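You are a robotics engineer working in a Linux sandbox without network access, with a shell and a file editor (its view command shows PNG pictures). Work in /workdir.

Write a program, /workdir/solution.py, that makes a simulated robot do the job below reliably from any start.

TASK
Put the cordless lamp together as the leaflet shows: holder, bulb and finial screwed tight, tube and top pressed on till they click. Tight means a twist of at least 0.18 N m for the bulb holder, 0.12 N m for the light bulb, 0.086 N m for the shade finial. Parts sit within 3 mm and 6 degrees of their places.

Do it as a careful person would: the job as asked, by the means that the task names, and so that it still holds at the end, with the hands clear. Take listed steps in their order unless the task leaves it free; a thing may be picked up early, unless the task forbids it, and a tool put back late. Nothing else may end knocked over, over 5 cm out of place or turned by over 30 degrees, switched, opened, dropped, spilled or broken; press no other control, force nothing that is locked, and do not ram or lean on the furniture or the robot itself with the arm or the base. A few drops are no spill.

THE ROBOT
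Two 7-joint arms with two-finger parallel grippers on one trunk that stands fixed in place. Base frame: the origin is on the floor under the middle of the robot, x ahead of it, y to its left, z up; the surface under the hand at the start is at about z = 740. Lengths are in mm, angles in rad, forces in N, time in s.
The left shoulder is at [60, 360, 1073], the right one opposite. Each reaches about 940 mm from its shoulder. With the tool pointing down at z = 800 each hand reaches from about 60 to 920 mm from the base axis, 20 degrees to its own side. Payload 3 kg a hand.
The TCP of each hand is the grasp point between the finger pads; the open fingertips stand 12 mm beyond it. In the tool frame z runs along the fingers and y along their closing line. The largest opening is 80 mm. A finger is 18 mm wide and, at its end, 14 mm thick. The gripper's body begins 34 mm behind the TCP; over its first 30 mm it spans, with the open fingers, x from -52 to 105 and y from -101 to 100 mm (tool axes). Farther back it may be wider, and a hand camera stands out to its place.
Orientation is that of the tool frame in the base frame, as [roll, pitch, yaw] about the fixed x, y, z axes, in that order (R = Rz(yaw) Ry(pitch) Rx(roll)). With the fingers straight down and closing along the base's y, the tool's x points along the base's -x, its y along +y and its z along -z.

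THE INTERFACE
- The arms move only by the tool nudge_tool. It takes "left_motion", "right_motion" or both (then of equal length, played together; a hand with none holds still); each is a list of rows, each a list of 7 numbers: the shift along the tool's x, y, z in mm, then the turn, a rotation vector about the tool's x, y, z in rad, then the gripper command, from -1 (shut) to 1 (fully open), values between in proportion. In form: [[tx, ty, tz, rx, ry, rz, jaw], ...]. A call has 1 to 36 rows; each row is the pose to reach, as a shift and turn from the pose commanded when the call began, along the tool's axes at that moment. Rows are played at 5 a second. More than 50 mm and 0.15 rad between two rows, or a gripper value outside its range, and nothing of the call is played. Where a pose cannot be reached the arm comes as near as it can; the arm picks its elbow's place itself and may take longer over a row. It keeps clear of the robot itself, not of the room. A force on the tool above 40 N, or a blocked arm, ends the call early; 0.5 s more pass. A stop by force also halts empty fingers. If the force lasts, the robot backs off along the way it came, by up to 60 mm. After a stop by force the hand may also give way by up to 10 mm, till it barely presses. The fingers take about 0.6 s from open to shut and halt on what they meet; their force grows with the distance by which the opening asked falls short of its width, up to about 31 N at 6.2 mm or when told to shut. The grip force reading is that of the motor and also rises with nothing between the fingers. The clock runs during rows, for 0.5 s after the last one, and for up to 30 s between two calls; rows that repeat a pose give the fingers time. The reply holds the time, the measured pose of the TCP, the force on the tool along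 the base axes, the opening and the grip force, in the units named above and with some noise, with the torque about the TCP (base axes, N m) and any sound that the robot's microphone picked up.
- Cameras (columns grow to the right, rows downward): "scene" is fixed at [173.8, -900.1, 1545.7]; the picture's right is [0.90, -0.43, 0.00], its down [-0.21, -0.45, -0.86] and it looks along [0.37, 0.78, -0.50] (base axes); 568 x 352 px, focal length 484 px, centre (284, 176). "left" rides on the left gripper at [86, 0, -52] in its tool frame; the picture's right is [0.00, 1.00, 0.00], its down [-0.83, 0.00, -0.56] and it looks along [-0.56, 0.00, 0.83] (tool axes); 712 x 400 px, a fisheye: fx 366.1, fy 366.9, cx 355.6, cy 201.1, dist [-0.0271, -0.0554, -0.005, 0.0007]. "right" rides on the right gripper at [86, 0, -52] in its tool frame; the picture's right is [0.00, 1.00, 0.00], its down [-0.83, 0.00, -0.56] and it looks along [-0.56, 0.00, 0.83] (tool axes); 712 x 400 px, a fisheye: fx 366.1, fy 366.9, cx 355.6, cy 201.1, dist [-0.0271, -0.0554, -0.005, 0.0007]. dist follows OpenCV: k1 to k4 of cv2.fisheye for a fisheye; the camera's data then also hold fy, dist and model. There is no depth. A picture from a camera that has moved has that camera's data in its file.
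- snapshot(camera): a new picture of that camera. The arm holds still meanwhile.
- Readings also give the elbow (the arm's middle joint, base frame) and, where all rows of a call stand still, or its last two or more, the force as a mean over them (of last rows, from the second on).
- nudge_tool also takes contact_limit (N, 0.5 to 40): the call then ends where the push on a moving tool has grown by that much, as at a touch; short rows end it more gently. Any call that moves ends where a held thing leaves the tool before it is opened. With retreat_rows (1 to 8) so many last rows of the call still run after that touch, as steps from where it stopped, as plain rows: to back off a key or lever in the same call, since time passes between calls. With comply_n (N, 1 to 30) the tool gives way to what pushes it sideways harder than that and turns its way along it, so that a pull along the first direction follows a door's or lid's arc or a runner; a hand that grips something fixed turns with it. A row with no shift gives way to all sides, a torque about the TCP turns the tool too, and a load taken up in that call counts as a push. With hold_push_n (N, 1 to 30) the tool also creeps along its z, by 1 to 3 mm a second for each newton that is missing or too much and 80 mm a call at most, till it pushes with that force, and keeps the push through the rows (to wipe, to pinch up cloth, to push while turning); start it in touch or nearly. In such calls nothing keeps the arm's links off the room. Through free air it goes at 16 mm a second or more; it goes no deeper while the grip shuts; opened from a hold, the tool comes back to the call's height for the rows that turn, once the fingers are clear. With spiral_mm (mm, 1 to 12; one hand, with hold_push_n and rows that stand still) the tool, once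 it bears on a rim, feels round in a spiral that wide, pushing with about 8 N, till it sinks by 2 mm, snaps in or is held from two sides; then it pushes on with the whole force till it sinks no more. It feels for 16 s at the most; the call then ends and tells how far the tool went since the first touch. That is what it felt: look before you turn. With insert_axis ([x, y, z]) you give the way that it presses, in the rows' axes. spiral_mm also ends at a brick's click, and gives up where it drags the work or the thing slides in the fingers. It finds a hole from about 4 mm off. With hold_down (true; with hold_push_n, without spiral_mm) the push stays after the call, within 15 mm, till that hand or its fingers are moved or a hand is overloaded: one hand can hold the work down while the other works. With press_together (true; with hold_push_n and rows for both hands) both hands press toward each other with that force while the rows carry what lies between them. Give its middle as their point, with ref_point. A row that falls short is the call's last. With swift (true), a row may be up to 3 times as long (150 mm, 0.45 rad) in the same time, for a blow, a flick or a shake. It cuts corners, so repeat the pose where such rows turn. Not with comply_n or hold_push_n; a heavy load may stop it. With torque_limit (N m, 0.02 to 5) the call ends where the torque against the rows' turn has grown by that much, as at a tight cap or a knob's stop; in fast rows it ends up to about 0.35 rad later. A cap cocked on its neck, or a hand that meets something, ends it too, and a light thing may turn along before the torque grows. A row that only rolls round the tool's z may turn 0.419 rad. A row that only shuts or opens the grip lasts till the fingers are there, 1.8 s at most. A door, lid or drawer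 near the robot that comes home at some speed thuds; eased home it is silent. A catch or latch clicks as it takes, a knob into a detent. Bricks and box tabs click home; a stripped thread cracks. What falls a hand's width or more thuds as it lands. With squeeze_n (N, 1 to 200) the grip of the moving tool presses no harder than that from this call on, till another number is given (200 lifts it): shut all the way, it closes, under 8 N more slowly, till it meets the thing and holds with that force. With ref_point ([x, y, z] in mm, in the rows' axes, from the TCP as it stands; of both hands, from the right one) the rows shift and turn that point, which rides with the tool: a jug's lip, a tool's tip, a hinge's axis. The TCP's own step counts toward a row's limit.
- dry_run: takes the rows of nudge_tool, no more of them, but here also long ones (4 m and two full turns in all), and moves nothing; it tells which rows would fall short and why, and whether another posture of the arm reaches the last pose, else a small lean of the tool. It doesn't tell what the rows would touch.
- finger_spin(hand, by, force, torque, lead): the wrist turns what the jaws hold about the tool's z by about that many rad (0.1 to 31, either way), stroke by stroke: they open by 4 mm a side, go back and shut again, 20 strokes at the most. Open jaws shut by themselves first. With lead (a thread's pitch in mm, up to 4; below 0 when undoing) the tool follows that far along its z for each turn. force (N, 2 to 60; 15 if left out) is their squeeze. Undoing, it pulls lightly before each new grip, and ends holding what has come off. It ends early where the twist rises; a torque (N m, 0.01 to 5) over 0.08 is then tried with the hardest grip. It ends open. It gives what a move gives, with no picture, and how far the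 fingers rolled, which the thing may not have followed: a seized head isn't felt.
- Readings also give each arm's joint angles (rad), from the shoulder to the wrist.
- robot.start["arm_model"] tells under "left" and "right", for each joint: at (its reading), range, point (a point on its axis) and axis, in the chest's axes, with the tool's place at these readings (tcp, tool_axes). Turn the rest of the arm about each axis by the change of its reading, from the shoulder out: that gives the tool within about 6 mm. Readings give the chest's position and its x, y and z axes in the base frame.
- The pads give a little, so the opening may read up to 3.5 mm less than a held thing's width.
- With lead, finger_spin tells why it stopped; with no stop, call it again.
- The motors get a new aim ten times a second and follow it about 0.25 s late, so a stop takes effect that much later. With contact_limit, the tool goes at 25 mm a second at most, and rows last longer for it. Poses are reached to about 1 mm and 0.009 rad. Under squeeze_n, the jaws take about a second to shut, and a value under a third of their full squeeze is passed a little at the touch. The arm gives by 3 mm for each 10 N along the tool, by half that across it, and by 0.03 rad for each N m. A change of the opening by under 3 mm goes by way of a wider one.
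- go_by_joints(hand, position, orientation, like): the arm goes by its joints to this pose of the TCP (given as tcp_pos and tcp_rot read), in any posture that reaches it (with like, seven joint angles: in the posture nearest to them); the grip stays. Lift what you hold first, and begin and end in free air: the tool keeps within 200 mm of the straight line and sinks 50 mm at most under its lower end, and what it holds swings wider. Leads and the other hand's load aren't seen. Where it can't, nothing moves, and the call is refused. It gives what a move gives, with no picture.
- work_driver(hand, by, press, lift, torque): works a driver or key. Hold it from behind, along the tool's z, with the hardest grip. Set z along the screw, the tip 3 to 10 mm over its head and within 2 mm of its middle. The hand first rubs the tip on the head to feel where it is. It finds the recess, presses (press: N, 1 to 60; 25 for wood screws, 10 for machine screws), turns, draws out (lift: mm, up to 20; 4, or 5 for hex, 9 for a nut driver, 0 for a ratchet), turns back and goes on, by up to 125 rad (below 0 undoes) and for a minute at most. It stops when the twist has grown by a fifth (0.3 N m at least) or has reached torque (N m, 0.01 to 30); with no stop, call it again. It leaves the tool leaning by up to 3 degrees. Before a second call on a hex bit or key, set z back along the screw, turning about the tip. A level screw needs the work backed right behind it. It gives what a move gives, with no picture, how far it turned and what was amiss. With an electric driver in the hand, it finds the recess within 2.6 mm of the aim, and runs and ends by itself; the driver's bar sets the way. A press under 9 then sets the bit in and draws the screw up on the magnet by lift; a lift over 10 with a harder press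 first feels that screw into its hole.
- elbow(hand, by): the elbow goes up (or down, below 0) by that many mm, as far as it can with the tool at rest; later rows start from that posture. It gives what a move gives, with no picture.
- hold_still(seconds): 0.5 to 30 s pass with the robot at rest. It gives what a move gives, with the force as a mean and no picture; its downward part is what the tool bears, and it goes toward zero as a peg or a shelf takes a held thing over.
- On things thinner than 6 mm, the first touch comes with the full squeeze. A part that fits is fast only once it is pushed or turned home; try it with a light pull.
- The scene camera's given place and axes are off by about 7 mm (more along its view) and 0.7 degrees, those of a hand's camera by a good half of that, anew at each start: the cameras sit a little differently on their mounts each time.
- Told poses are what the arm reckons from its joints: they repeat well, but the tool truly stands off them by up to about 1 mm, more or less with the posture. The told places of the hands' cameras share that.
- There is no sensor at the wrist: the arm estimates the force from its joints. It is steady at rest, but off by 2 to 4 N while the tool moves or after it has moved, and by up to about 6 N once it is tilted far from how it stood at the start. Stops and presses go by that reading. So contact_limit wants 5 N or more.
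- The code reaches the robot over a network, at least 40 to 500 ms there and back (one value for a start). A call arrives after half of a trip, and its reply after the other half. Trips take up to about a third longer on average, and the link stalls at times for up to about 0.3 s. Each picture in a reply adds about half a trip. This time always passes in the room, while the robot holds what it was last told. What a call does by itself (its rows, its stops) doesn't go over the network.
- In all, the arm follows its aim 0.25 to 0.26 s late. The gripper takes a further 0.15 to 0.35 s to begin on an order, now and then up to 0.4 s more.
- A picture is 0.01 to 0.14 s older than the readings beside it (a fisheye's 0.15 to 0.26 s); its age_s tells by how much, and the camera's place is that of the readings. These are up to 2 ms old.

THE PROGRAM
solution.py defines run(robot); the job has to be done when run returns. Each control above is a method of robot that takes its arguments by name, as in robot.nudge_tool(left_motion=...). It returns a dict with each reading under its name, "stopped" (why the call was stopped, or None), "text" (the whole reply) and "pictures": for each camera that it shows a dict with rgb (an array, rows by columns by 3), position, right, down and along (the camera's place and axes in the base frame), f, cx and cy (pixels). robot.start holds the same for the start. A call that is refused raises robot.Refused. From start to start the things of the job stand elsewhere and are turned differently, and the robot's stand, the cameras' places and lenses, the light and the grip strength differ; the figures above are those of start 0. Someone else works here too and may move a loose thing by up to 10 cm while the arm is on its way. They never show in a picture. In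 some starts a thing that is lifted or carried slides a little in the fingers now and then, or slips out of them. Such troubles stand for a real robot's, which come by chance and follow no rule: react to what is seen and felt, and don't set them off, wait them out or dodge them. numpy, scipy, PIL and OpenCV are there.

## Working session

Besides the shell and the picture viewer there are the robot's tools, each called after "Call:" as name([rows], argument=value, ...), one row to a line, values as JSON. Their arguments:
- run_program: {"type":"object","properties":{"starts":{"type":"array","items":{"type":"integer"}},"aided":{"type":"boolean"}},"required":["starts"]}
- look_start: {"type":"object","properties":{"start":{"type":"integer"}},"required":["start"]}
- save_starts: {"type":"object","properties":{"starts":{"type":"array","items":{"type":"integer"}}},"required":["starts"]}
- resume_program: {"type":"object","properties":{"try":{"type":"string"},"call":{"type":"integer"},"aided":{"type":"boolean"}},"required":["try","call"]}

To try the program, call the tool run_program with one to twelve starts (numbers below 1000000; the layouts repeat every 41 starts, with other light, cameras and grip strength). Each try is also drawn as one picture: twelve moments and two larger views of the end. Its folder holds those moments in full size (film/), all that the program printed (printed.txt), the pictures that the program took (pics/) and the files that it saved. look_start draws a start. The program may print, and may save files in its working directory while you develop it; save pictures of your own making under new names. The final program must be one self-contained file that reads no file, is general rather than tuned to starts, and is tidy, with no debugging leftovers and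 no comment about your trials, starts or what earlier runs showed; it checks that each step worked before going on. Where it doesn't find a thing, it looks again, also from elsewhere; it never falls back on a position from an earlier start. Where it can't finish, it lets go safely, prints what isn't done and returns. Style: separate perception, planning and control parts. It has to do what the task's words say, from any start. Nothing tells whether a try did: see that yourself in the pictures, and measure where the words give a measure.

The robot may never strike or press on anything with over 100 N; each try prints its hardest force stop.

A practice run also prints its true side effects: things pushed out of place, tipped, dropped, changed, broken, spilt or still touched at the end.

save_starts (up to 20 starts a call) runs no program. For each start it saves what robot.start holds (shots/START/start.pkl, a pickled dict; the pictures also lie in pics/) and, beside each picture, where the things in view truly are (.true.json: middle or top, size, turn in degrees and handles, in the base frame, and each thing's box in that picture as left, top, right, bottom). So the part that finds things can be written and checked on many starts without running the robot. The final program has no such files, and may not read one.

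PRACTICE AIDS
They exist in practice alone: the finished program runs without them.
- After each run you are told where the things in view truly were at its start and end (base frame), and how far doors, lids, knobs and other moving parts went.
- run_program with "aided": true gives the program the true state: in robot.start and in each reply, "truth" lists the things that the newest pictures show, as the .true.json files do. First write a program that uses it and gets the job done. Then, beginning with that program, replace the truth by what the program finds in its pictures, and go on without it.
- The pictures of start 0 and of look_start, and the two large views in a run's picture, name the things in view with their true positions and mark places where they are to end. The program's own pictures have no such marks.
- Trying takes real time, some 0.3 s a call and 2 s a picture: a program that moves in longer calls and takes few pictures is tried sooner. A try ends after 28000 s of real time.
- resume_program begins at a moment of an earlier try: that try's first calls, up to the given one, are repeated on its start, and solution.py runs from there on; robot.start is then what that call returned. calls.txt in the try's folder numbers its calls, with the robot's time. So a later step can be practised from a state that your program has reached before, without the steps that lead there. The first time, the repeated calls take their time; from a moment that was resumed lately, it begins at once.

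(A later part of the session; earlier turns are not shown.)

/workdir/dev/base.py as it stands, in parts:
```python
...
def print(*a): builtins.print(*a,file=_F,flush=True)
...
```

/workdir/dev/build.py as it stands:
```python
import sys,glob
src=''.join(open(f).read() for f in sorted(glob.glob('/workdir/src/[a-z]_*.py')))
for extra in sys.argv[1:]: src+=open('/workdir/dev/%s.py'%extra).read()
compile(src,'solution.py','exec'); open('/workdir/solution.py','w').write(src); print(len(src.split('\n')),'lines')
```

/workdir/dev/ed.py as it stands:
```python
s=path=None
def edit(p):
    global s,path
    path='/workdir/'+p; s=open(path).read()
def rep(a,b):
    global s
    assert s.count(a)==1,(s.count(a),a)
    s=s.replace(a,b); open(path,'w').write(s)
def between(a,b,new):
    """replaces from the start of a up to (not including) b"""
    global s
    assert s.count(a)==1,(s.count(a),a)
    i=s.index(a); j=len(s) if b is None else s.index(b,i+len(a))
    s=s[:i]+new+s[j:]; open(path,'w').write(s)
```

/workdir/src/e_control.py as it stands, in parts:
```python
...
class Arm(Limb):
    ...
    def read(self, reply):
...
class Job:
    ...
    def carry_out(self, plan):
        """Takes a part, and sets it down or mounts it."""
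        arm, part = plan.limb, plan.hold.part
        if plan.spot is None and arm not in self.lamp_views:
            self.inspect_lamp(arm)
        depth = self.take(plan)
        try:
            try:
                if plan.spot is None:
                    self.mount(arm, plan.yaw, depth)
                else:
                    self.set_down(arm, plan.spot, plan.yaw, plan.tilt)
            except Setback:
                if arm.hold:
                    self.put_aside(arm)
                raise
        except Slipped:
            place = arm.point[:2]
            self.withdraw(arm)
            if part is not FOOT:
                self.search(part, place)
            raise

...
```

```bash
cd /workdir/dev && python3 - <<'EOF'
from ed import *
edit('src/e_control.py')
rep('''        if plan.spot is None and arm not in self.lamp_views:
''','''        if plan.spot is None and self.lamp_views.get(arm, [None])[0] != self.scene.count:
''')
EOF
cd .. && python3 dev/build.py hooks && cat > dev/brief.py <<'EOF'
"""one line per step of the runs matching a prefix"""
import sys,glob,re
for d in sorted(glob.glob('/workdir/runs/%s*'%sys.argv[1]),key=lambda d:(d[:17],int(d.split('start')[1]))):
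    print('==',d.split('/')[-1])
    try: lines=open(d+'/out.txt').read().split('\n')
    except OSError: continue
    cur=''
    for l in lines:
        m=re.match(r' *([\d.]+) #(\d+) +(.*)',l)
        if not m:
            if l: print('   ',l[:200])
            continue
        t,n,x=m.groups()
        if x.startswith('> carry_out'):
            g=re.match(r'> carry_out plan\((\w+) (\w+) (\w)\w+ c([\d.]+) <.*y(-?\d+) t(-?\d+)> -> (None|\[.*\])',x)
            cur+=' %s(%s c%s%s%s)'%(g[2],g[3],g[4],' t'+g[6] if g[6] not in('0','-0') else '','' if g[7]=='None' else ' shift')
        elif x.startswith('! install') or x.startswith('! bring') or 'REFUSED' in x or 'Traceback' in x: print('  ',cur); cur=''; print('   !! #%s %s'%(n,x[:150]))
        elif 'spiral_mm' in x: cur+=' [spiral#%s]'%n
        elif x.startswith('> search'): cur+=' [search#%s]'%n
        elif x.startswith('> seat_again'): cur+=' [again#%s]'%n
        elif 'passed its limit' in x: cur+=' [FORCE#%s]'%n
        elif 'out of reach' in x: cur+=' [reach#%s]'%n
        elif 'elbow' in x[:12]: cur+=' [elbow]'
    print('  ',cur,'| end',t,'s')
EOF
```

```text
1666 lines
```

Call:
run_program(starts=[0,1,2,3,4,5,6,7,8,9,10,11], aided=true)

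```text
start 0: the program ran to its end; ended at 926 s after 381 calls; force stops 0; side effects: none; picture: runs/015_start0/film.png
truly, at the start (base frame, mm): seat disc middle [826.0, 554.0, 747.0], turned 2.0 degrees; pear vase middle [881.0, 281.0, 769.0], turned -6.0 degrees; spacer ring middle [567.0, 293.0, 745.0], turned -135.0 degrees; round bead middle [572.0, 374.0, 757.0], turned -81.0 degrees; gallery dish middle [785.0, 387.0, 747.0], turned -75.0 degrees; lamp shade middle [874.0, -197.0, 794.0], turned 177.0 degrees; bulb holder middle [642.0, 273.0, 756.0], turned 41.0 degrees; light bulb middle [624.0, 101.0, 770.0], turned 5.0 degrees; opal tube middle [787.0, 290.0, 785.0], turned 117.0 degrees; studded top middle [760.0, -33.0, 762.0], turned 162.0 degrees; shade finial middle [540.0, -30.0, 754.0], turned -128.0 degrees; lamp foot middle [778.0, 150.0, 816.0], turned -90.0 degrees
truly, at the end (base frame, mm): seat disc middle [778.0, 150.0, 768.0], turned -29.0 degrees; pear vase middle [777.0, 150.0, 804.0], turned -17.0 degrees; spacer ring middle [778.0, 150.0, 838.0], turned -174.0 degrees; round bead middle [778.0, 150.0, 861.0], turned -86.0 degrees; lamp shade middle [779.0, 149.0, 946.0], turned -132.0 degrees; opal tube middle [778.0, 150.0, 927.0], turned 105.0 degrees; studded top middle [778.0, 150.0, 987.0], turned 136.0 degrees; shade finial middle [778.0, 150.0, 1014.0], turned -135.0 degrees; espresso spoon middle [657.0, -437.0, 755.0], turned -90.0 degrees; espresso spoon middle [693.0, -437.0, 755.0], turned -90.0 degrees
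The lamp is together.

start 1: the program ran to its end; ended at 372 s after 216 calls; force stops 0; side effects: lamp socket is still touched; picture: runs/015_start1/film.png
truly, at the start (base frame, mm): seat disc middle [810.0, 87.0, 747.0], turned 111.0 degrees; pear vase middle [706.0, 149.0, 769.0], turned -6.0 degrees; spacer ring middle [865.0, 279.0, 745.0], turned -87.0 degrees; round bead middle [650.0, -62.0, 757.0], turned 141.0 degrees; gallery dish middle [561.0, -48.0, 747.0], turned 105.0 degrees; lamp shade middle [870.0, -355.0, 794.0], turned -70.0 degrees; bulb holder middle [684.0, 262.0, 756.0], turned 153.0 degrees; light bulb middle [572.0, -185.0, 770.0], turned -95.0 degrees; opal tube middle [838.0, -177.0, 785.0], turned 16.0 degrees; studded top middle [696.0, -321.0, 762.0], turned 52.0 degrees; shade finial middle [590.0, -422.0, 754.0], turned -145.0 degrees; lamp foot middle [778.0, -50.0, 816.0], turned -90.0 degrees
truly, at the end (base frame, mm): seat disc middle [760.0, -86.0, 768.0], turned 68.0 degrees; pear vase middle [759.0, -86.0, 804.0], turned -67.0 degrees; spacer ring middle [760.0, -85.0, 838.0], turned -114.0 degrees; round bead middle [760.0, -86.0, 861.0], turned -164.0 degrees; gallery dish middle [760.0, -86.0, 885.0], turned 79.0 degrees; lamp shade middle [870.0, -355.0, 794.0], turned -70.0 degrees; bulb holder middle [499.0, -39.0, 756.0], turned 104.0 degrees; light bulb middle [572.0, -185.0, 770.0], turned -95.0 degrees; opal tube middle [838.0, -177.0, 785.0], turned 16.0 degrees; studded top middle [696.0, -321.0, 762.0], turned 52.0 degrees; shade finial middle [590.0, -422.0, 754.0], turned -145.0 degrees; lamp foot middle [760.0, -86.0, 816.0], turned -92.0 degrees
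Not done: bulb holder, light bulb, opal tube, studded top, lamp shade, shade finial (the bulb holder cannot be set down).

start 2: the program ran to its end; ended at 1295 s after 595 calls; force stops 0; side effects: none; picture: runs/015_start2/film.png
truly, at the start (base frame, mm): seat disc middle [627.0, 353.0, 747.0], turned -85.0 degrees; pear vase middle [789.0, 346.0, 769.0], turned 48.0 degrees; spacer ring middle [675.0, 435.0, 745.0], turned -113.0 degrees; round bead middle [722.0, 516.0, 757.0], turned -32.0 degrees; gallery dish middle [643.0, 219.0, 747.0], turned -146.0 degrees; lamp shade middle [723.0, -234.0, 794.0], turned -98.0 degrees; bulb holder middle [514.0, 410.0, 756.0], turned -6.0 degrees; light bulb middle [615.0, -67.0, 770.0], turned 111.0 degrees; opal tube middle [736.0, -19.0, 785.0], turned 99.0 degrees; studded top middle [835.0, 14.0, 762.0], turned -97.0 degrees; shade finial middle [582.0, 41.0, 754.0], turned 59.0 degrees; espresso spoon middle [607.0, -487.0, 755.0], turned -90.0 degrees; espresso spoon middle [643.0, -487.0, 755.0], turned -90.0 degrees; espresso cup middle [710.0, -506.0, 768.0], turned -90.0 degrees; espresso cup middle [710.0, -400.0, 768.0], turned -90.0 degrees; sugar pot middle [793.0, -517.0, 762.0], turned -90.0 degrees
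truly, at the end (base frame, mm): seat disc middle [726.0, 100.0, 768.0], turned -143.0 degrees; pear vase middle [726.0, 101.0, 804.0], turned 27.0 degrees; spacer ring middle [725.0, 101.0, 838.0], turned -179.0 degrees; round bead middle [726.0, 101.0, 861.0], turned -65.0 degrees; gallery dish middle [725.0, 101.0, 885.0], turned -137.0 degrees; lamp shade middle [723.0, -234.0, 794.0], turned -98.0 degrees; light bulb middle [726.0, 100.0, 932.0], turned 9.0 degrees; opal tube middle [726.0, 101.0, 928.0], turned 130.0 degrees; studded top middle [835.0, 14.0, 762.0], turned -97.0 degrees; shade finial middle [582.0, 41.0, 754.0], turned 59.0 degrees; espresso spoon middle [607.0, -487.0, 755.0], turned -90.0 degrees; espresso spoon middle [643.0, -487.0, 755.0], turned -90.0 degrees; espresso cup middle [710.0, -400.0, 768.0], turned -90.0 degrees
Not done: studded top, lamp shade, shade finial (the studded top could not be gripped).

start 3: the program ran to its end; ended at 873 s after 326 calls; force stops 0; side effects: none; picture: runs/015_start3/film.png
truly, at the start (base frame, mm): seat disc middle [465.0, 275.0, 747.0], turned 16.0 degrees; pear vase middle [637.0, 320.0, 769.0], turned -27.0 degrees; spacer ring middle [778.0, 178.0, 745.0], turned 70.0 degrees; round bead middle [740.0, 300.0, 757.0], turned 121.0 degrees; gallery dish middle [650.0, 196.0, 747.0], turned 178.0 degrees; lamp shade middle [750.0, -327.0, 794.0], turned -167.0 degrees; bulb holder middle [547.0, 8.0, 756.0], turned 79.0 degrees; light bulb middle [583.0, -241.0, 770.0], turned -2.0 degrees; opal tube middle [480.0, 58.0, 785.0], turned 35.0 degrees; studded top middle [441.0, -355.0, 762.0], turned 10.0 degrees; shade finial middle [720.0, -181.0, 754.0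], turned -123.0 degrees; lamp foot middle [678.0, 0.0, 816.0], turned -90.0 degrees; espresso cup middle [660.0, -500.0, 768.0], turned -90.0 degrees
truly, at the end (base frame, mm): seat disc middle [679.0, 0.0, 768.0], turned 28.0 degrees; pear vase middle [678.0, 0.0, 804.0], turned -55.0 degrees; spacer ring middle [678.0, 0.0, 838.0], turned 53.0 degrees; round bead middle [679.0, 0.0, 861.0], turned 95.0 degrees; gallery dish middle [678.0, 1.0, 885.0], turned 163.0 degrees; lamp shade middle [678.0, 0.0, 946.0], turned -139.0 degrees; light bulb middle [678.0, 0.0, 932.0], turned -153.0 degrees; opal tube middle [678.0, 1.0, 927.0], turned 41.0 degrees; studded top middle [678.0, 1.0, 987.0], turned 39.0 degrees; shade finial middle [678.0, 1.0, 1014.0], turned -78.0 degrees; espresso cup middle [660.0, -500.0, 768.0], turned -90.0 degrees; espresso spoon middle [557.0, -587.0, 755.0], turned -90.0 degrees; espresso spoon middle [593.0, -587.0, 755.0], turned -90.0 degrees
The lamp is together.

start 4: the program ran to its end; ended at 948 s after 371 calls; force stops 0; side effects: none; picture: runs/015_start4/film.png
truly, at the start (base frame, mm): seat disc middle [755.0, 177.0, 747.0], turned 7.0 degrees; pear vase middle [603.0, 91.0, 769.0], turned 14.0 degrees; spacer ring middle [480.0, 145.0, 745.0], turned -149.0 degrees; round bead middle [734.0, -167.0, 757.0], turned -53.0 degrees; gallery dish middle [714.0, 277.0, 747.0], turned -47.0 degrees; lamp shade middle [738.0, -325.0, 794.0], turned -90.0 degrees; bulb holder middle [609.0, 191.0, 756.0], turned -153.0 degrees; light bulb middle [713.0, 95.0, 770.0], turned -160.0 degrees; opal tube middle [456.0, -8.0, 785.0], turned -111.0 degrees; studded top middle [651.0, -175.0,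 762.0], turned -10.0 degrees; shade finial middle [616.0, -352.0, 754.0], turned 107.0 degrees; lamp foot middle [678.0, -50.0, 816.0], turned -90.0 degrees; espresso cup middle [660.0, -550.0, 768.0], turned -90.0 degrees
truly, at the end (base frame, mm): seat disc middle [677.0, -50.0, 768.0], turned 80.0 degrees; pear vase middle [677.0, -50.0, 804.0], turned 16.0 degrees; spacer ring middle [677.0, -51.0, 838.0], turned -156.0 degrees; round bead middle [677.0, -50.0, 861.0], turned 47.0 degrees; gallery dish middle [678.0, -51.0, 885.0], turned -74.0 degrees; lamp shade middle [677.0, -51.0, 946.0], turned -70.0 degrees; light bulb middle [677.0, -50.0, 932.0], turned 55.0 degrees; opal tube middle [678.0, -51.0, 927.0], turned -101.0 degrees; studded top middle [678.0, -51.0, 987.0], turned 59.0 degrees; shade finial middle [678.0, -51.0, 1014.0], turned 120.0 degrees; espresso cup middle [660.0, -550.0, 768.0], turned -90.0 degrees
The lamp is together.

start 5: the program ran to its end; ended at 1152 s after 428 calls; force stops 5, the hardest at 55 N; side effects: none; picture: runs/015_start5/film.png
truly, at the start (base frame, mm): seat disc middle [630.0, 221.0, 747.0], turned 140.0 degrees; pear vase middle [628.0, 388.0, 769.0], turned -13.0 degrees; spacer ring middle [681.0, 454.0, 745.0], turned 86.0 degrees; round bead middle [798.0, 318.0, 757.0], turned 89.0 degrees; gallery dish middle [524.0, 482.0, 747.0], turned 48.0 degrees; lamp shade middle [713.0, -181.0, 794.0], turned -82.0 degrees; bulb holder middle [845.0, 396.0, 756.0], turned 49.0 degrees; light bulb middle [544.0, 148.0, 770.0], turned 6.0 degrees; opal tube middle [456.0, -136.0, 785.0], turned -120.0 degrees; studded top middle [760.0, -34.0, 762.0], turned 6.0 degrees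; shade finial middle [484.0, -49.0, 754.0], turned 122.0 degrees
truly, at the end (base frame, mm): seat disc middle [728.0, 99.0, 768.0], turned 117.0 degrees; pear vase middle [728.0, 100.0, 804.0], turned -38.0 degrees; spacer ring middle [728.0, 100.0, 838.0], turned 84.0 degrees; round bead middle [729.0, 100.0, 861.0], turned 39.0 degrees; lamp shade middle [729.0, 100.0, 946.0], turned -15.0 degrees; opal tube middle [728.0, 100.0, 927.0], turned -90.0 degrees; studded top middle [728.0, 100.0, 987.0], turned 125.0 degrees; shade finial middle [728.0, 100.0, 1014.0], turned 115.0 degrees; espresso spoon middle [607.0, -487.0, 755.0], turned -90.0 degrees; espresso spoon middle [643.0, -487.0, 755.0], turned -90.0 degrees; espresso cup middle [710.0, -400.0, 768.0], turned -90.0 degrees
The lamp is together.

start 6: the program ran to its end; ended at 928 s after 325 calls; force stops 0; side effects: none; picture: runs/015_start6/film.png
truly, at the start (base frame, mm): seat disc middle [695.0, 210.0, 747.0], turned 36.0 degrees; pear vase middle [793.0, 353.0, 769.0], turned -86.0 degrees; spacer ring middle [518.0, 424.0, 745.0], turned -83.0 degrees; round bead middle [710.0, 501.0, 757.0], turned 121.0 degrees; gallery dish middle [494.0, -36.0, 747.0], turned 20.0 degrees; lamp shade middle [738.0, -225.0, 794.0], turned -90.0 degrees; bulb holder middle [527.0, 257.0, 756.0], turned 99.0 degrees; light bulb middle [546.0, -143.0, 770.0], turned 97.0 degrees; opal tube middle [568.0, -362.0, 785.0], turned 73.0 degrees; studded top middle [535.0, -215.0, 762.0], turned 77.0 degrees; shade finial middle [721.0, -104.0, 754.0], turned -15.0 degrees; lamp foot middle [678.0, 50.0, 816.0], turned -90.0 degrees; espresso cup middle [660.0, -450.0, 768.0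], turned -90.0 degrees; leaflet middle [937.0, 50.0, 873.0], turned -90.0 degrees; sugar pot lid middle [743.0, -482.0, 753.0], turned -90.0 degrees
truly, at the end (base frame, mm): seat disc middle [679.0, 49.0, 768.0], turned 22.0 degrees; pear vase middle [678.0, 50.0, 804.0], turned -108.0 degrees; spacer ring middle [679.0, 50.0, 838.0], turned -120.0 degrees; round bead middle [679.0, 48.0, 861.0], turned 95.0 degrees; gallery dish middle [679.0, 49.0, 885.0], turned 18.0 degrees; lamp shade middle [680.0, 50.0, 946.0], turned -69.0 degrees; bulb holder middle [679.0, 49.0, 898.0], turned 69.0 degrees; light bulb middle [679.0, 49.0, 932.0], turned -73.0 degrees; opal tube middle [679.0, 49.0, 927.0], turned 106.0 degrees; studded top middle [679.0, 49.0, 987.0], turned 78.0 degrees; shade finial middle [679.0, 49.0, 1014.0], turned -80.0 degrees; espresso spoon middle [557.0, -537.0, 755.0], turned -90.0 degrees; espresso cup middle [660.0, -450.0, 768.0], turned -90.0 degrees; espresso spoon middle [593.0, -537.0, 755.0], turned -90.0 degrees; espresso cup middle [660.0, -556.0, 768.0], turned -90.0 degrees
The lamp is together.

start 7: the program ran to its end; ended at 754 s after 418 calls; force stops 0; side effects: none; picture: runs/015_start7/film.png
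truly, at the start (base frame, mm): seat disc middle [740.0, 396.0, 747.0], turned -154.0 degrees; pear vase middle [591.0, 127.0, 769.0], turned 162.0 degrees; spacer ring middle [785.0, 149.0, 745.0], turned 76.0 degrees; round bead middle [609.0, 237.0, 757.0], turned -127.0 degrees; gallery dish middle [505.0, -65.0, 747.0], turned 64.0 degrees; lamp shade middle [676.0, -248.0, 794.0], turned -88.0 degrees; bulb holder middle [497.0, 343.0, 756.0], turned -144.0 degrees; light bulb middle [443.0, -234.0, 770.0], turned -72.0 degrees; opal tube middle [675.0, -387.0, 785.0], turned -154.0 degrees; studded top middle [493.0, -156.0, 762.0], turned 166.0 degrees; shade finial middle [758.0, -109.0, 754.0], turned 1.0 degrees; lamp foot middle [678.0, 0.0, 816.0], turned -90.0 degrees; leaflet middle [923.0, 54.0, 873.0], turned -88.0 degrees; espresso cup middle [660.0, -500.0, 768.0], turned -90.0 degrees
truly, at the end (base frame, mm): seat disc middle [678.0, 0.0, 768.0], turned 173.0 degrees; pear vase middle [679.0, 0.0, 804.0], turned 135.0 degrees; spacer ring middle [678.0, 1.0, 838.0], turned 46.0 degrees; round bead middle [679.0, 0.0, 861.0], turned -144.0 degrees; gallery dish middle [678.0, 1.0, 885.0], turned 93.0 degrees; lamp shade middle [676.0, -248.0, 794.0], turned -88.0 degrees; bulb holder middle [500.0, 339.0, 756.0], turned 5.0 degrees; light bulb middle [443.0, -234.0, 770.0], turned -72.0 degrees; opal tube middle [675.0, -387.0, 785.0], turned -154.0 degrees; studded top middle [493.0, -156.0, 762.0], turned 166.0 degrees; shade finial middle [500.0, -361.0, 754.0], turned -107.0 degrees; espresso cup middle [660.0, -500.0, 768.0], turned -90.0 degrees; espresso spoon middle [557.0, -587.0, 755.0], turned -90.0 degrees; espresso spoon middle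 [593.0, -587.0, 755.0], turned -90.0 degrees
Not done: bulb holder, light bulb, opal tube, studded top, lamp shade, shade finial (the left arm did not get through).

start 8: the program ran to its end; ended at 863 s after 323 calls; force stops 0; side effects: none; picture: runs/015_start8/film.png
truly, at the start (base frame, mm): seat disc middle [431.0, 178.0, 747.0], turned 103.0 degrees; pear vase middle [650.0, 585.0, 769.0], turned 161.0 degrees; spacer ring middle [751.0, 386.0, 745.0], turned 128.0 degrees; round bead middle [649.0, 22.0, 757.0], turned -89.0 degrees; gallery dish middle [614.0, 295.0, 747.0], turned -131.0 degrees; lamp shade middle [824.0, -205.0, 794.0], turned 19.0 degrees; bulb holder middle [598.0, 421.0, 756.0], turned -85.0 degrees; light bulb middle [600.0, -81.0, 770.0], turned 157.0 degrees; opal tube middle [560.0, 147.0, 785.0], turned 162.0 degrees; studded top middle [448.0, -50.0, 762.0], turned -169.0 degrees; shade finial middle [470.0, 57.0, 754.0], turned 112.0 degrees; lamp foot middle [678.0, 150.0, 816.0], turned -90.0 degrees; espresso cup middle [660.0, -350.0, 768.0], turned -90.0 degrees
truly, at the end (base frame, mm): seat disc middle [678.0, 149.0, 768.0], turned 111.0 degrees; pear vase middle [677.0, 150.0, 804.0], turned 130.0 degrees; spacer ring middle [678.0, 148.0, 838.0], turned 113.0 degrees; round bead middle [679.0, 149.0, 861.0], turned 26.0 degrees; lamp shade middle [678.0, 150.0, 946.0], turned 51.0 degrees; opal tube middle [678.0, 149.0, 927.0], turned 151.0 degrees; studded top middle [678.0, 149.0, 987.0], turned -126.0 degrees; shade finial middle [678.0, 149.0, 1014.0], turned 90.0 degrees; espresso spoon middle [557.0, -437.0, 755.0], turned -90.0 degrees; espresso spoon middle [593.0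, -437.0, 755.0], turned -90.0 degrees; espresso cup middle [660.0, -350.0, 768.0], turned -90.0 degrees; espresso cup middle [660.0, -456.0, 768.0], turned -90.0 degrees
The lamp is together.

start 9: the program ran to its end; ended at 1025 s after 368 calls; force stops 0; side effects: none; picture: runs/015_start9/film.png
truly, at the start (base frame, mm): seat disc middle [577.0, -14.0, 747.0], turned -56.0 degrees; pear vase middle [682.0, 285.0, 769.0], turned 89.0 degrees; spacer ring middle [651.0, 133.0, 745.0], turned 156.0 degrees; round bead middle [613.0, -107.0, 757.0], turned -25.0 degrees; gallery dish middle [778.0, 108.0, 747.0], turned 100.0 degrees; lamp shade middle [829.0, -394.0, 794.0], turned -83.0 degrees; bulb holder middle [761.0, 378.0, 756.0], turned 115.0 degrees; light bulb middle [518.0, -156.0, 770.0], turned -103.0 degrees; opal tube middle [840.0, -12.0, 785.0], turned 112.0 degrees; studded top middle [616.0, -262.0, 762.0], turned -159.0 degrees; shade finial middle [689.0, -345.0, 754.0], turned 7.0 degrees; lamp foot middle [728.0, -50.0, 816.0], turned -90.0 degrees
truly, at the end (base frame, mm): seat disc middle [728.0, -50.0, 768.0], turned -95.0 degrees; pear vase middle [728.0, -50.0, 804.0], turned 50.0 degrees; spacer ring middle [728.0, -51.0, 838.0], turned 131.0 degrees; round bead middle [729.0, -50.0, 861.0], turned -10.0 degrees; gallery dish middle [728.0, -50.0, 885.0], turned 103.0 degrees; lamp shade middle [729.0, -50.0, 946.0], turned -54.0 degrees; bulb holder middle [728.0, -50.0, 898.0], turned 63.0 degrees; light bulb middle [728.0, -50.0, 932.0], turned 78.0 degrees; opal tube middle [728.0, -50.0, 927.0], turned 23.0 degrees; studded top middle [728.0, -50.0, 987.0], turned -85.0 degrees; shade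 finial middle [728.0, -50.0, 1014.0], turned 17.0 degrees
The lamp is together.

start 10: the program ran to its end; ended at 986 s after 359 calls; force stops 0; side effects: none; picture: runs/015_start10/film.png
truly, at the start (base frame, mm): seat disc middle [789.0, 445.0, 747.0], turned 149.0 degrees; pear vase middle [675.0, 353.0, 769.0], turned 123.0 degrees; spacer ring middle [707.0, 232.0, 745.0], turned -92.0 degrees; round bead middle [563.0, 46.0, 757.0], turned -149.0 degrees; gallery dish middle [538.0, 245.0, 747.0], turned 79.0 degrees; lamp shade middle [716.0, -258.0, 794.0], turned 165.0 degrees; bulb holder middle [704.0, 154.0, 756.0], turned 82.0 degrees; light bulb middle [664.0, -110.0, 770.0], turned 80.0 degrees; opal tube middle [442.0, 140.0, 785.0], turned -65.0 degrees; studded top middle [540.0, -372.0, 762.0], turned 110.0 degrees; shade finial middle [773.0, -96.0, 754.0], turned 145.0 degrees; lamp foot middle [678.0, 50.0, 816.0], turned -90.0 degrees; espresso cup middle [660.0, -450.0, 768.0], turned -90.0 degrees; leaflet middle [937.0, 50.0, 873.0], turned -90.0 degrees
truly, at the end (base frame, mm): seat disc middle [679.0, 49.0, 768.0], turned 131.0 degrees; pear vase middle [678.0, 50.0, 804.0], turned 98.0 degrees; spacer ring middle [678.0, 50.0, 838.0], turned -93.0 degrees; round bead middle [678.0, 49.0, 861.0], turned -155.0 degrees; gallery dish middle [677.0, 50.0, 885.0], turned 52.0 degrees; lamp shade middle [678.0, 50.0, 946.0], turned -169.0 degrees; bulb holder middle [678.0, 50.0, 898.0], turned 130.0 degrees; light bulb middle [678.0, 50.0, 932.0], turned -59.0 degrees; opal tube middle [677.0, 50.0, 927.0], turned -84.0 degrees; studded top middle [677.0, 50.0, 987.0], turned 99.0 degrees; shade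 finial middle [677.0, 50.0, 1014.0], turned 116.0 degrees; espresso spoon middle [557.0, -537.0, 755.0], turned -90.0 degrees; espresso cup middle [660.0, -450.0, 768.0], turned -90.0 degrees; espresso spoon middle [593.0, -537.0, 755.0], turned -90.0 degrees; espresso cup middle [660.0, -556.0, 768.0], turned -90.0 degrees
The lamp is together.

start 11: the program ran to its end; ended at 911 s after 378 calls; force stops 0; side effects: none; picture: runs/015_start11/film.png
truly, at the start (base frame, mm): seat disc middle [582.0, -66.0, 747.0], turned -103.0 degrees; pear vase middle [843.0, 455.0, 769.0], turned 8.0 degrees; spacer ring middle [580.0, 182.0, 745.0], turned -69.0 degrees; round bead middle [539.0, 383.0, 757.0], turned 124.0 degrees; gallery dish middle [649.0, 538.0, 747.0], turned -95.0 degrees; lamp shade middle [751.0, -141.0, 794.0], turned -92.0 degrees; bulb holder middle [617.0, 383.0, 756.0], turned -81.0 degrees; light bulb middle [734.0, 317.0, 770.0], turned 15.0 degrees; opal tube middle [486.0, -121.0, 785.0], turned -107.0 degrees; studded top middle [590.0, 90.0, 762.0], turned 53.0 degrees; shade finial middle [851.0, 58.0, 754.0], turned 158.0 degrees; lamp foot middle [728.0, 150.0, 816.0], turned -90.0 degrees
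truly, at the end (base frame, mm): seat disc middle [728.0, 150.0, 768.0], turned 40.0 degrees; pear vase middle [728.0, 150.0, 804.0], turned -1.0 degrees; spacer ring middle [729.0, 150.0, 838.0], turned -37.0 degrees; round bead middle [729.0, 151.0, 861.0], turned 104.0 degrees; lamp shade middle [729.0, 151.0, 946.0], turned -102.0 degrees; opal tube middle [728.0, 151.0, 927.0], turned -76.0 degrees; studded top middle [728.0, 151.0, 987.0], turned 107.0 degrees; shade finial middle [851.0, 58.0, 754.0], turned 158.0 degrees; espresso spoon middle [607.0, -437.0, 755.0], turned -90.0 degrees; espresso spoon middle [643.0, -437.0, 755.0], turned -90.0 degrees; espresso cup middle [710.0, -350.0, 768.0], turned -90.0 degrees; espresso cup middle [710.0, -456.0, 768.0], turned -90.0 degrees
Not done: shade finial (no arm can take the shade finial).
```

```bash
cd /workdir && python3 dev/brief.py 015 | cut -c1-420 | awk '!(/!!/ && seen[substr($0,index($0,"!")+8)]++>2)'
```

```text
== 015_start0
    disc(l c0.8 t-8) tube(l c3.0 shift) vase(l c2.0 t-16) ring(l c0.5) bead(l c0.0) dish(l c0.0) holder(l c0.0) bulb(l c0.2) tube(l c0.0) top(r c4.7 t-8 shift) top(l c0.0) [elbow] shade(r c4.8 t-16 shift) shade(l c0.0) [search#319]
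   !! #325 ! install Slipped the lamp shade has slipped out
    shade(l c0.0) finial(l c0.1) | end 925.9 s
== 015_start1
    foot(r c3.4 shift) disc(l c2.2 t-16) vase(l c1.8 t-16) ring(l c1.9 t-16) bead(r c0.7) dish(r c0.0) holder(l c3.0 shift)
   !! #199 ! install Stuck the bulb holder cannot be set down
    | end 372.0 s
== 015_start2
    disc(l c0.0) [search#41]
   !! #53 ! install Slipped the seat disc has slipped out
    disc(l c0.1) vase(l c0.0) ring(l c0.3) [search#101]
   !! #107 ! install Setback the spacer ring was not where it had been
    ring(l c0.1) bead(l c0.0) dish(l c0.0) holder(l c0.1) bulb(l c3.7) tube(l c1.9) top(r c25.9 t30 shift) [search#272]
   !! #280 ! install Setback the studded top could not be gripped
    top(r c26.5 t30 shift) [search#295]
   !! #303 ! install Setback the studded top could not be gripped
    top(r c26.5 t30 shift) [search#318]
   !! #326 ! install Setback the studded top could not be gripped
    top(r c26.5 t30 shift) [search#342]
    top(r c26.6 t30 shift) [search#367]
    top(r c26.7 t30 shift) [search#392]
    top(r c26.5 t30 shift) [search#417]
    top(r c26.5 t30 shift) [search#442]
    top(r c26.5 t30 shift) [search#467]
    top(r c26.5 t30 shift) [search#490]
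    top(r c26.5 t30 shift) [search#515]
    top(r c26.6 t30 shift) [search#540]
    top(r c26.6 t30 shift) [search#563]
    top(r c26.6 t30 shift) [search#584]
    | end 1295.1 s
== 015_start3
    disc(l c0.9 t8) vase(l c0.0) ring(l c0.4) bead(l c0.0) dish(l c0.0) holder(r c2.3) bulb(r c0.1) tube(l c0.0)
   !! #238 ! install Setback the left arm did not get through
   
   !! #239 ! install Setback the left arm did not get through
    top(r c0.7) [elbow] shade(r c0.0) finial(r c1.8) | end 872.5 s
== 015_start4
    disc(l c0.9) [search#41]
   !! #47 ! install Slipped the seat disc has slipped out
    disc(l c0.9) bead(r c4.8 shift) vase(r c0.1) ring(r c0.0) bead(r c0.3) dish(l c0.0) holder(l c0.0) bulb(l c0.1) tube(l c0.0) top(r c5.3 t16 shift) top(r c0.4) [elbow] shade(r c0.0) finial(r c0.0) | end 947.8 s
== 015_start5
    shade(r c6.0 t23 shift) [FORCE#59] [FORCE#61]
   !! #69 ! install Setback the right arm did not get through
    disc(l c0.2)
   !! #72 ! install Setback the left arm did not get through
    disc(l c0.2) vase(l c0.0) ring(l c0.0) [search#128]
   !! #134 ! install Setback the spacer ring was not where it had been
    ring(l c0.2) bead(l c0.3) dish(l c0.1) holder(l c0.9) bulb(l c6.2 t-16 shift) bulb(l c0.1) tube(l c0.0) [elbow] top(r c4.2 shift) top(l c0.0) [FORCE#334] [FORCE#338] [FORCE#340]
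   !! #348 ! install Setback the left arm did not get through
    top(l c0.3) [spiral#365] shade(l c0.0) finial(l c0.0) | end 1151.4 s
== 015_start6
    disc(l c0.2) vase(l c0.0) ring(l c0.2) bead(l c0.1) dish(l c0.3) holder(l c0.1) bulb(r c0.3) tube(r c0.0) top(r c0.1) shade(r c0.0) finial(r c4.4 t-8 shift) finial(r c0.0) | end 927.7 s
== 015_start7
    disc(l c0.0) vase(r c0.0) ring(l c0.6) bead(l c0.0)
    finial(r c10.1 t23 shift) [elbow] dish(l c0.4) holder(l c4.0 t8 shift) holder(l c3.9 t8 shift) holder(l c3.9 t8 shift) holder(l c3.9 t8 shift) holder(l c3.9 t8 shift) holder(l c3.9 t8 shift) holder(l c3.9 t8 shift) holder(l c3.9 t8 shift) holder(l c3.9 t8 shift) holder(l c3.9 t8 shift) holder(l c3.9 t8 shift) holder(l c3.9 t8 shift) holder(l c3.9 t8 shift)
    [elbow] holder(l c3.9 t8 shift) | end 754.1 s
== 015_start8
    disc(l c0.4) vase(l c0.0) ring(l c0.0) bead(l c1.7 t-8) dish(l c0.2) holder(l c0.0) bulb(l c0.0) tube(l c0.0) top(l c0.2) shade(r c1.5 t-16) finial(l c0.0) [spiral#307] | end 863.0 s
== 015_start9
    disc(r c0.4) tube(r c7.1 t-23 shift) vase(l c0.6) [elbow] ring(r c0.4) bead(l c1.4 t-8) [search#138]
   !! #145 ! install Setback the round bead was not where it had been
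    bead(r c0.3) dish(l c0.7 t-8) [spiral#189] holder(l c0.6)
   
    bulb(r c0.0) tube(r c0.0) [spiral#274] top(r c0.7) [spiral#299] shade(r c0.1) finial(r c0.0) | end 1025.2 s
== 015_start10
    disc(l c0.0) vase(l c0.0) [search#57]
   !! #63 ! install Setback the pear vase was not where it had been
    vase(l c0.0) ring(l c0.4) bead(r c0.6) dish(l c0.1) holder(l c0.5) bulb(l c0.5) tube(r c0.0) [elbow] top(r c0.2) shade(r c0.0) finial(r c10.2 t-16 shift) finial(r c0.0) | end 985.6 s
== 015_start11
    disc(l c1.3) vase(l c0.7 t-8) ring(l c0.3) bead(l c0.3) dish(l c0.0) holder(l c0.0) bulb(l c0.0) tube(l c0.0) [spiral#225] top(l c2.2) shade(r c2.7 t-23) [search#290]
   !! #297 ! install Setback no arm can take the shade finial
    [search#297]
   !! #303 ! install Setback no arm can take the shade finial
    [search#303]
   !! #309 ! install Setback no arm can take the shade finial
    [search#309]
    [search#315]
    [search#321]
    [search#327]
    [search#333]
    [search#339]
    [search#345]
    [search#351]
    [search#357]
    [search#363]
    [search#369]
    | end 910.6 s
```

```bash
cd /workdir && cat > dev/seg.sh <<'EOF'
#!/bin/bash
# seg.sh run from to [width]
awk -v a=$2 -v b=$3 '{n=substr($2,2)+0; if(n>=a&&n<=b) print}' /workdir/runs/$1/out.txt | sed 's/   */  /g; s/right hand out of reach, approached as far as the arm can/REACH/; s/left hand out of reach, approached as far as the arm can/REACH/; s/ (1 is at the shoulder)//; s/stopped in row//; s/the force on the tool//' | cut -c1-${4:-200}
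EOF
chmod +x dev/seg.sh; echo 1; dev/seg.sh 015_start1 176 202 230| cut -c1-230 | head -48; echo 3; dev/seg.sh 015_start3 236 242 260; echo 5; dev/seg.sh 015_start5 52 73 240
```

```text
1
 305.8 #176  . l 2  [684.8 261.9 791.6] F [-1.9, -1.8, 2.6] w 50.6 0.1  
 306.9 #177  . l 2  [684.8 261.5 791.2] F [-1.9, -1.6, 2.5] w 50.6 0.0  
 308.6 #178  . l 5 {'contact_limit': 8.0} [685.1 261.4 765.8] F [-1.8, -2.5, 1.5] w 50.6 0.2  
 310.4 #179  . l 1  [684.7 261.7 765.8] F [-2.2, -2.7, 1.8] w 27.4 30.6  
 310.4 #180  = depth_in_hand bulb holder [ 0.3 -0.  25.8] [ 0.  0. -1.] -> -0.41 TRUTH [684.0, 262.0] z[740.0, 772.0] tilt0
 310.4 #180  = take  -> -0.41 
 310.4 #180  > set_down left [540. 120.] -0.46 0.00
 314.3 #181  . l 14  [539.9 119.7 804.8] F [-1.6, -2.6, 1.0] w 26.6 28.9  
 316.5 #182  . l 6 {'contact_limit': 8.0} [540.3 118.8 781.3] F [-3.0, -0.5, 0.7] w 26.6 29.0 STOP: 6 (left hand):  changed by as much 
 317.8 #183  . l 2 {'contact_limit': 8.0} [541.3 119.  781.1] F [-2.7, -0.8, 1.2] w 26.6 28.7 STOP: 2 (left hand):  changed by as much 
 317.8 #183  ! set_down Setback the bulb holder did not get down to the table
 317.8 #183  > put_aside left
 317.8 #184  .dry every row is in reach
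 317.8 #184  > set_down left [540. 120.] -0.46 0.00
 320.7 #185  . l 10  [539.1 120.3 805.6] F [-3.3, -2.1, 2.1] w 26.6 28.8  
 322.8 #186  . l 6 {'contact_limit': 8.0} [539.6 120.4 780.8] F [-3.5, -0.8, 2.4] w 26.6 28.9 STOP: 6 (left hand):  changed by as much 
 324.1 #187  . l 2 {'contact_limit': 8.0} [539.8 120.4 780.8] F [-2.9, -1.4, 2.6] w 26.6 29.3 STOP: 2 (left hand):  changed by as much 
 324.1 #187  ! set_down Setback the bulb holder did not get down to the table
 324.1 #188  .dry every row is in reach
 324.1 #188  > set_down left [480. 180.] -0.41 0.00
 327.2 #189  . l 11  [479.7 179.7 805.7] F [-2.1, 0.3, 0.7] w 26.6 28.2  
 329.3 #190  . l 6 {'contact_limit': 8.0} [480.3 179.9 781.1] F [-1.0, -1.0, 1.4] w 26.6 28.2 STOP: 6 (left hand):  changed by as much 
 330.6 #191  . l 2 {'contact_limit': 8.0} [480.3 179.8 781.1] F [-1.1, -1.7, 0.7] w 26.6 28.9 STOP: 2 (left hand):  changed by as much 
 330.6 #191  ! set_down Setback the bulb holder did not get down to the table
 330.6 #192  .dry every row is in reach
 330.6 #192  > set_down left [520.  40.] -0.61 0.00
 334.1 #193  . l 13  [519.6  39.4 805.4] F [-1.2, -0.3, 0.4] w 26.6 28.9  
 336.2 #194  . l 6 {'contact_limit': 8.0} [519.8  39.9 780.9] F [-1.5, -0.9, 0.3] w 26.6 28.7 STOP: 6 (left hand):  changed by as much 
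 337.5 #195  . l 2 {'contact_limit': 8.0} [520.2  39.3 781. ] F [-0.8, -0.7, 0.2] w 26.6 28.1 STOP: 2 (left hand):  changed by as much 
 337.5 #195  ! set_down Setback the bulb holder did not get down to the table
 337.5 #196  .dry every row is in reach
 337.5 #196  > set_down left [500. -40.] -0.74 0.00
 340.6 #197  . l 11  [500.3 -39.3 806.1] F [-1.3, -1.3, -1.0] w 26.2 26.7  
 342.9 #198  . l 7 {'contact_limit': 8.0} [500.6 -40.4 781. ] F [-3.0, -2.4, -0.1] w 26.2 27.2 STOP: 7 (left hand):  changed by as much 
 344.3 #199  . l 2 {'contact_limit': 8.0} [501.  -40.2 780.8] F [-3.0, -2.7, -0.1] w 26.2 27.0 STOP: 2 (left hand):  changed by as much 
 344.3 #199  ! set_down Setback the bulb holder did not get down to the table
 344.3 #199  ! put_aside Stuck the bulb holder cannot be set down
 344.3 #199  ! carry_out Stuck the bulb holder cannot be set down
 344.3 #199  ! install Stuck the bulb holder cannot be set down
 344.3 #199  > let_go 
 344.3 #199  > put_aside left
 344.3 #200  .dry every row is in reach
 344.3 #200  > set_down left [540. 120.] -0.46 0.00
 347.9 #201  . l 13  [538.8 120.3 804.9] F [-1.2, -0.6, 1.7] w 26.2 27.5  
 349.9 #202  . l 6 {'contact_limit': 8.0} [539.7 120.3 780.3] F [-0.9, -0.4, 0.0] w 26.0 26.8 STOP: 6 (left hand):  changed by as much 
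3
 558.3 #236  . l 17  [ 619.  -22.8 1016.7] F [-1.2, -3.2, -0.6] w 80.1 0.1  
 558.3 #237  = find_lamp 8 [2] [678.5  0.7] -> [678.5  0.8] TRUTH [678.0, 0.0] z[740.0, 892.0] tilt0
 558.3 #237  = inspect_lamp  -> [2] TRUTH [678.0, 0.0] z[740.0, 892.0] tilt0
 558.3 #237  = height_on_lamp opal tube [678.5  0.7] [2] -> 142.04 TRUTH [678.0, 1.0] z[882.0, 972.0] tilt0
 558.3 #237  = height_of  -> 142.04 TRUTH [678.0, 1.0] z[882.0, 972.0] tilt0
 558.3 #237  = install  -> True TRUTH [678.0, 1.0] z[882.0, 972.0] tilt0
 558.3 #237  > install studded top
 562.1 #238  . l 13  [ 412.2  310.5 1056.5] F [-1.7, -0.1, -0.4] w 80.1 0.1 STOP: 12 (left hand): the arm was blocked; the commanded pose ['the left forearm leant on something, up to 75 N']
 562.1 #238  ! install Setback the left arm did not get through
 562.1 #238  > install studded top
 564.5 #239  . l 4  [ 409.8  312.6 1055.3] F [-1.0, -0.7, -0.8] w 80.1 0.1 STOP: 3 (left hand): the arm was blocked; the commanded pose  ['the left forearm leant on something, up to 31 N']
 564.5 #239  ! install Setback the left arm did not get through
 564.5 #239  > install studded top
 566.4 #240  . l 4  [ 399.7  331.3 1060.3] F [-0.4, -1.2, 2.0] w 80.1 0.1  
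 566.4 #241  .dry every row is in reach
 566.4 #241  > carry_out plan(studded top right c0.7 <[ 441.1 -354.1  755. ] y1 t0> -> None y30 t0)
 566.4 #241  > inspect_lamp right
 569.6 #242  . r 13  [ 618.5  24.8 1016.2] F [0.3, -1.3, 2.1] w 79.9 0.1  
5
  69.3 #52  = sighted  -> <[ 712.6 -180.6  740. ] lean 0 head 0> TRUTH [713.0, -181.0] z[740.0, 848.0] tilt0
  71.8 #53  . r 3  [ 712.7 -180.4  878.6] F [0.1, -0.3, -0.7] w 80.0 0.1  
  71.8 #53  > sighted right lamp shade <[ 712.6 -180.6  740. ] lean 0 head 0> 5
  71.8 #54  = sighted  -> <[ 712.4 -180.5  740. ] lean 0 head 0> TRUTH [713.0, -181.0] z[740.0, 848.0] tilt0
  74.1 #55  . r 2  [ 712.5 -180.8  867.8] F [-0.7, 0.4, 0.4] w 45.0 0.1  
  75.7 #56  . r 3 {'contact_limit': 8.0} [ 712.3 -180.3  852.4] F [0.6, 0.2, -0.1] w 45.0 0.1  
  77.9 #57  . r 1  [ 711.8 -180.4  852. ] F [1.1, 0.7, 0.9] w 21.2 37.4  
  77.9 #58  = depth_in_hand lamp shade [-44.4  -0.  102.8] [ 0.4  0.  -0.9] -> -0.22 TRUTH [713.0, -181.0] z[740.0, 848.0] tilt0
  77.9 #58  = take  -> -0.22 
  77.9 #58  > set_down right [420. 260.] -0.53 0.40
  84.6 #59  . r 21  [ 459.6  210.4 1027.8] F [0.4, -1.0, -1.1] w 21.2 38.0 STOP: 17 (left hand):  passed its limit  
  84.6 #59  ! set_down Setback the right arm did not get through
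  84.6 #59  > put_aside right
  84.6 #60  .dry every row is in reach
  84.6 #60  > set_down right [420. 260.] -0.00 0.40
  88.0 #61  . r 10  [ 436.  243.1 1034.9] F [-1.0, 3.5, -2.8] w 21.2 38.4 STOP: 5 (right hand):  passed its limit  
  88.0 #61  ! set_down Setback the right arm did not get through
  88.0 #62  .dry every row is in reach
  88.0 #62  > set_down right [420.  80.] 0.89 0.40
  92.5 #63  . r 14  [423.1  76.4 892.7] F [-0.3, -0.9, -0.5] w 21.2 38.0  
  95.0 #64  . r 7 {'contact_limit': 8.0} [419.9  79.5 861.6] F [-0.8, -0.3, -1.0] w 21.2 38.0  
  98.8 #65  . r 13 {'contact_limit': 5.0} [419.9  79.3 851.7] F [-0.1, -0.3, 0.1] w 21.2 38.1 STOP: 13 (right hand):  changed by as mu 
 100.6 #66  . r 3 {'contact_limit': 5.0} [419.9  79.5 851.7] F [-0.8, -0.1, 0.0] w 21.2 37.9 STOP: 3 (right hand):  changed by as muc 
 102.2 #67  . r 1  [420.  79.4 851.6] F [-1.1, -0.4, 0.3] w 45.2 0.1  
 104.2 #68  . r 5  [419.4  79.2 928.8] F [-1.0, -0.3, -0.8] w 45.2 0.1  
 105.8 #69  . r 1  [419.5  79.2 928.8] F [-0.9, -0.3, -1.0] w 80.0 0.0  
 105.8 #69  ! carry_out Setback the right arm did not get through
 105.8 #69  ! install Setback the right arm did not get through
 105.8 #69  > install seat disc
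 110.3 #70  . r 13  [ 399.3 -330.8 1060.4] F [0.6, -1.4, 0.6] w 80.0 0.0  
 110.3 #71  .dry every row is in reach
 110.3 #71  > carry_out plan(seat disc left c0.2 <[629.7 220.9 754. ] y1 t0> -> None y-21 t0)
 110.3 #71  > inspect_lamp left
 114.5 #72  . l 13  [698.8 150.6 962.5] F [-0.9, 0.4, 0.3] w 80.0 0.0  
 114.5 #72  ! inspect_lamp Setback the left arm did not get through
 114.5 #72  ! carry_out Setback the left arm did not get through
 114.5 #72  ! install Setback the left arm did not get through
 114.5 #72  > install seat disc
 114.5 #73  .dry every row is in reach
 114.5 #73  > carry_out plan(seat disc left c0.2 <[629.7 220.9 754. ] y1 t0> -> None y-21 t0)
 114.5 #73  > inspect_lamp left
```

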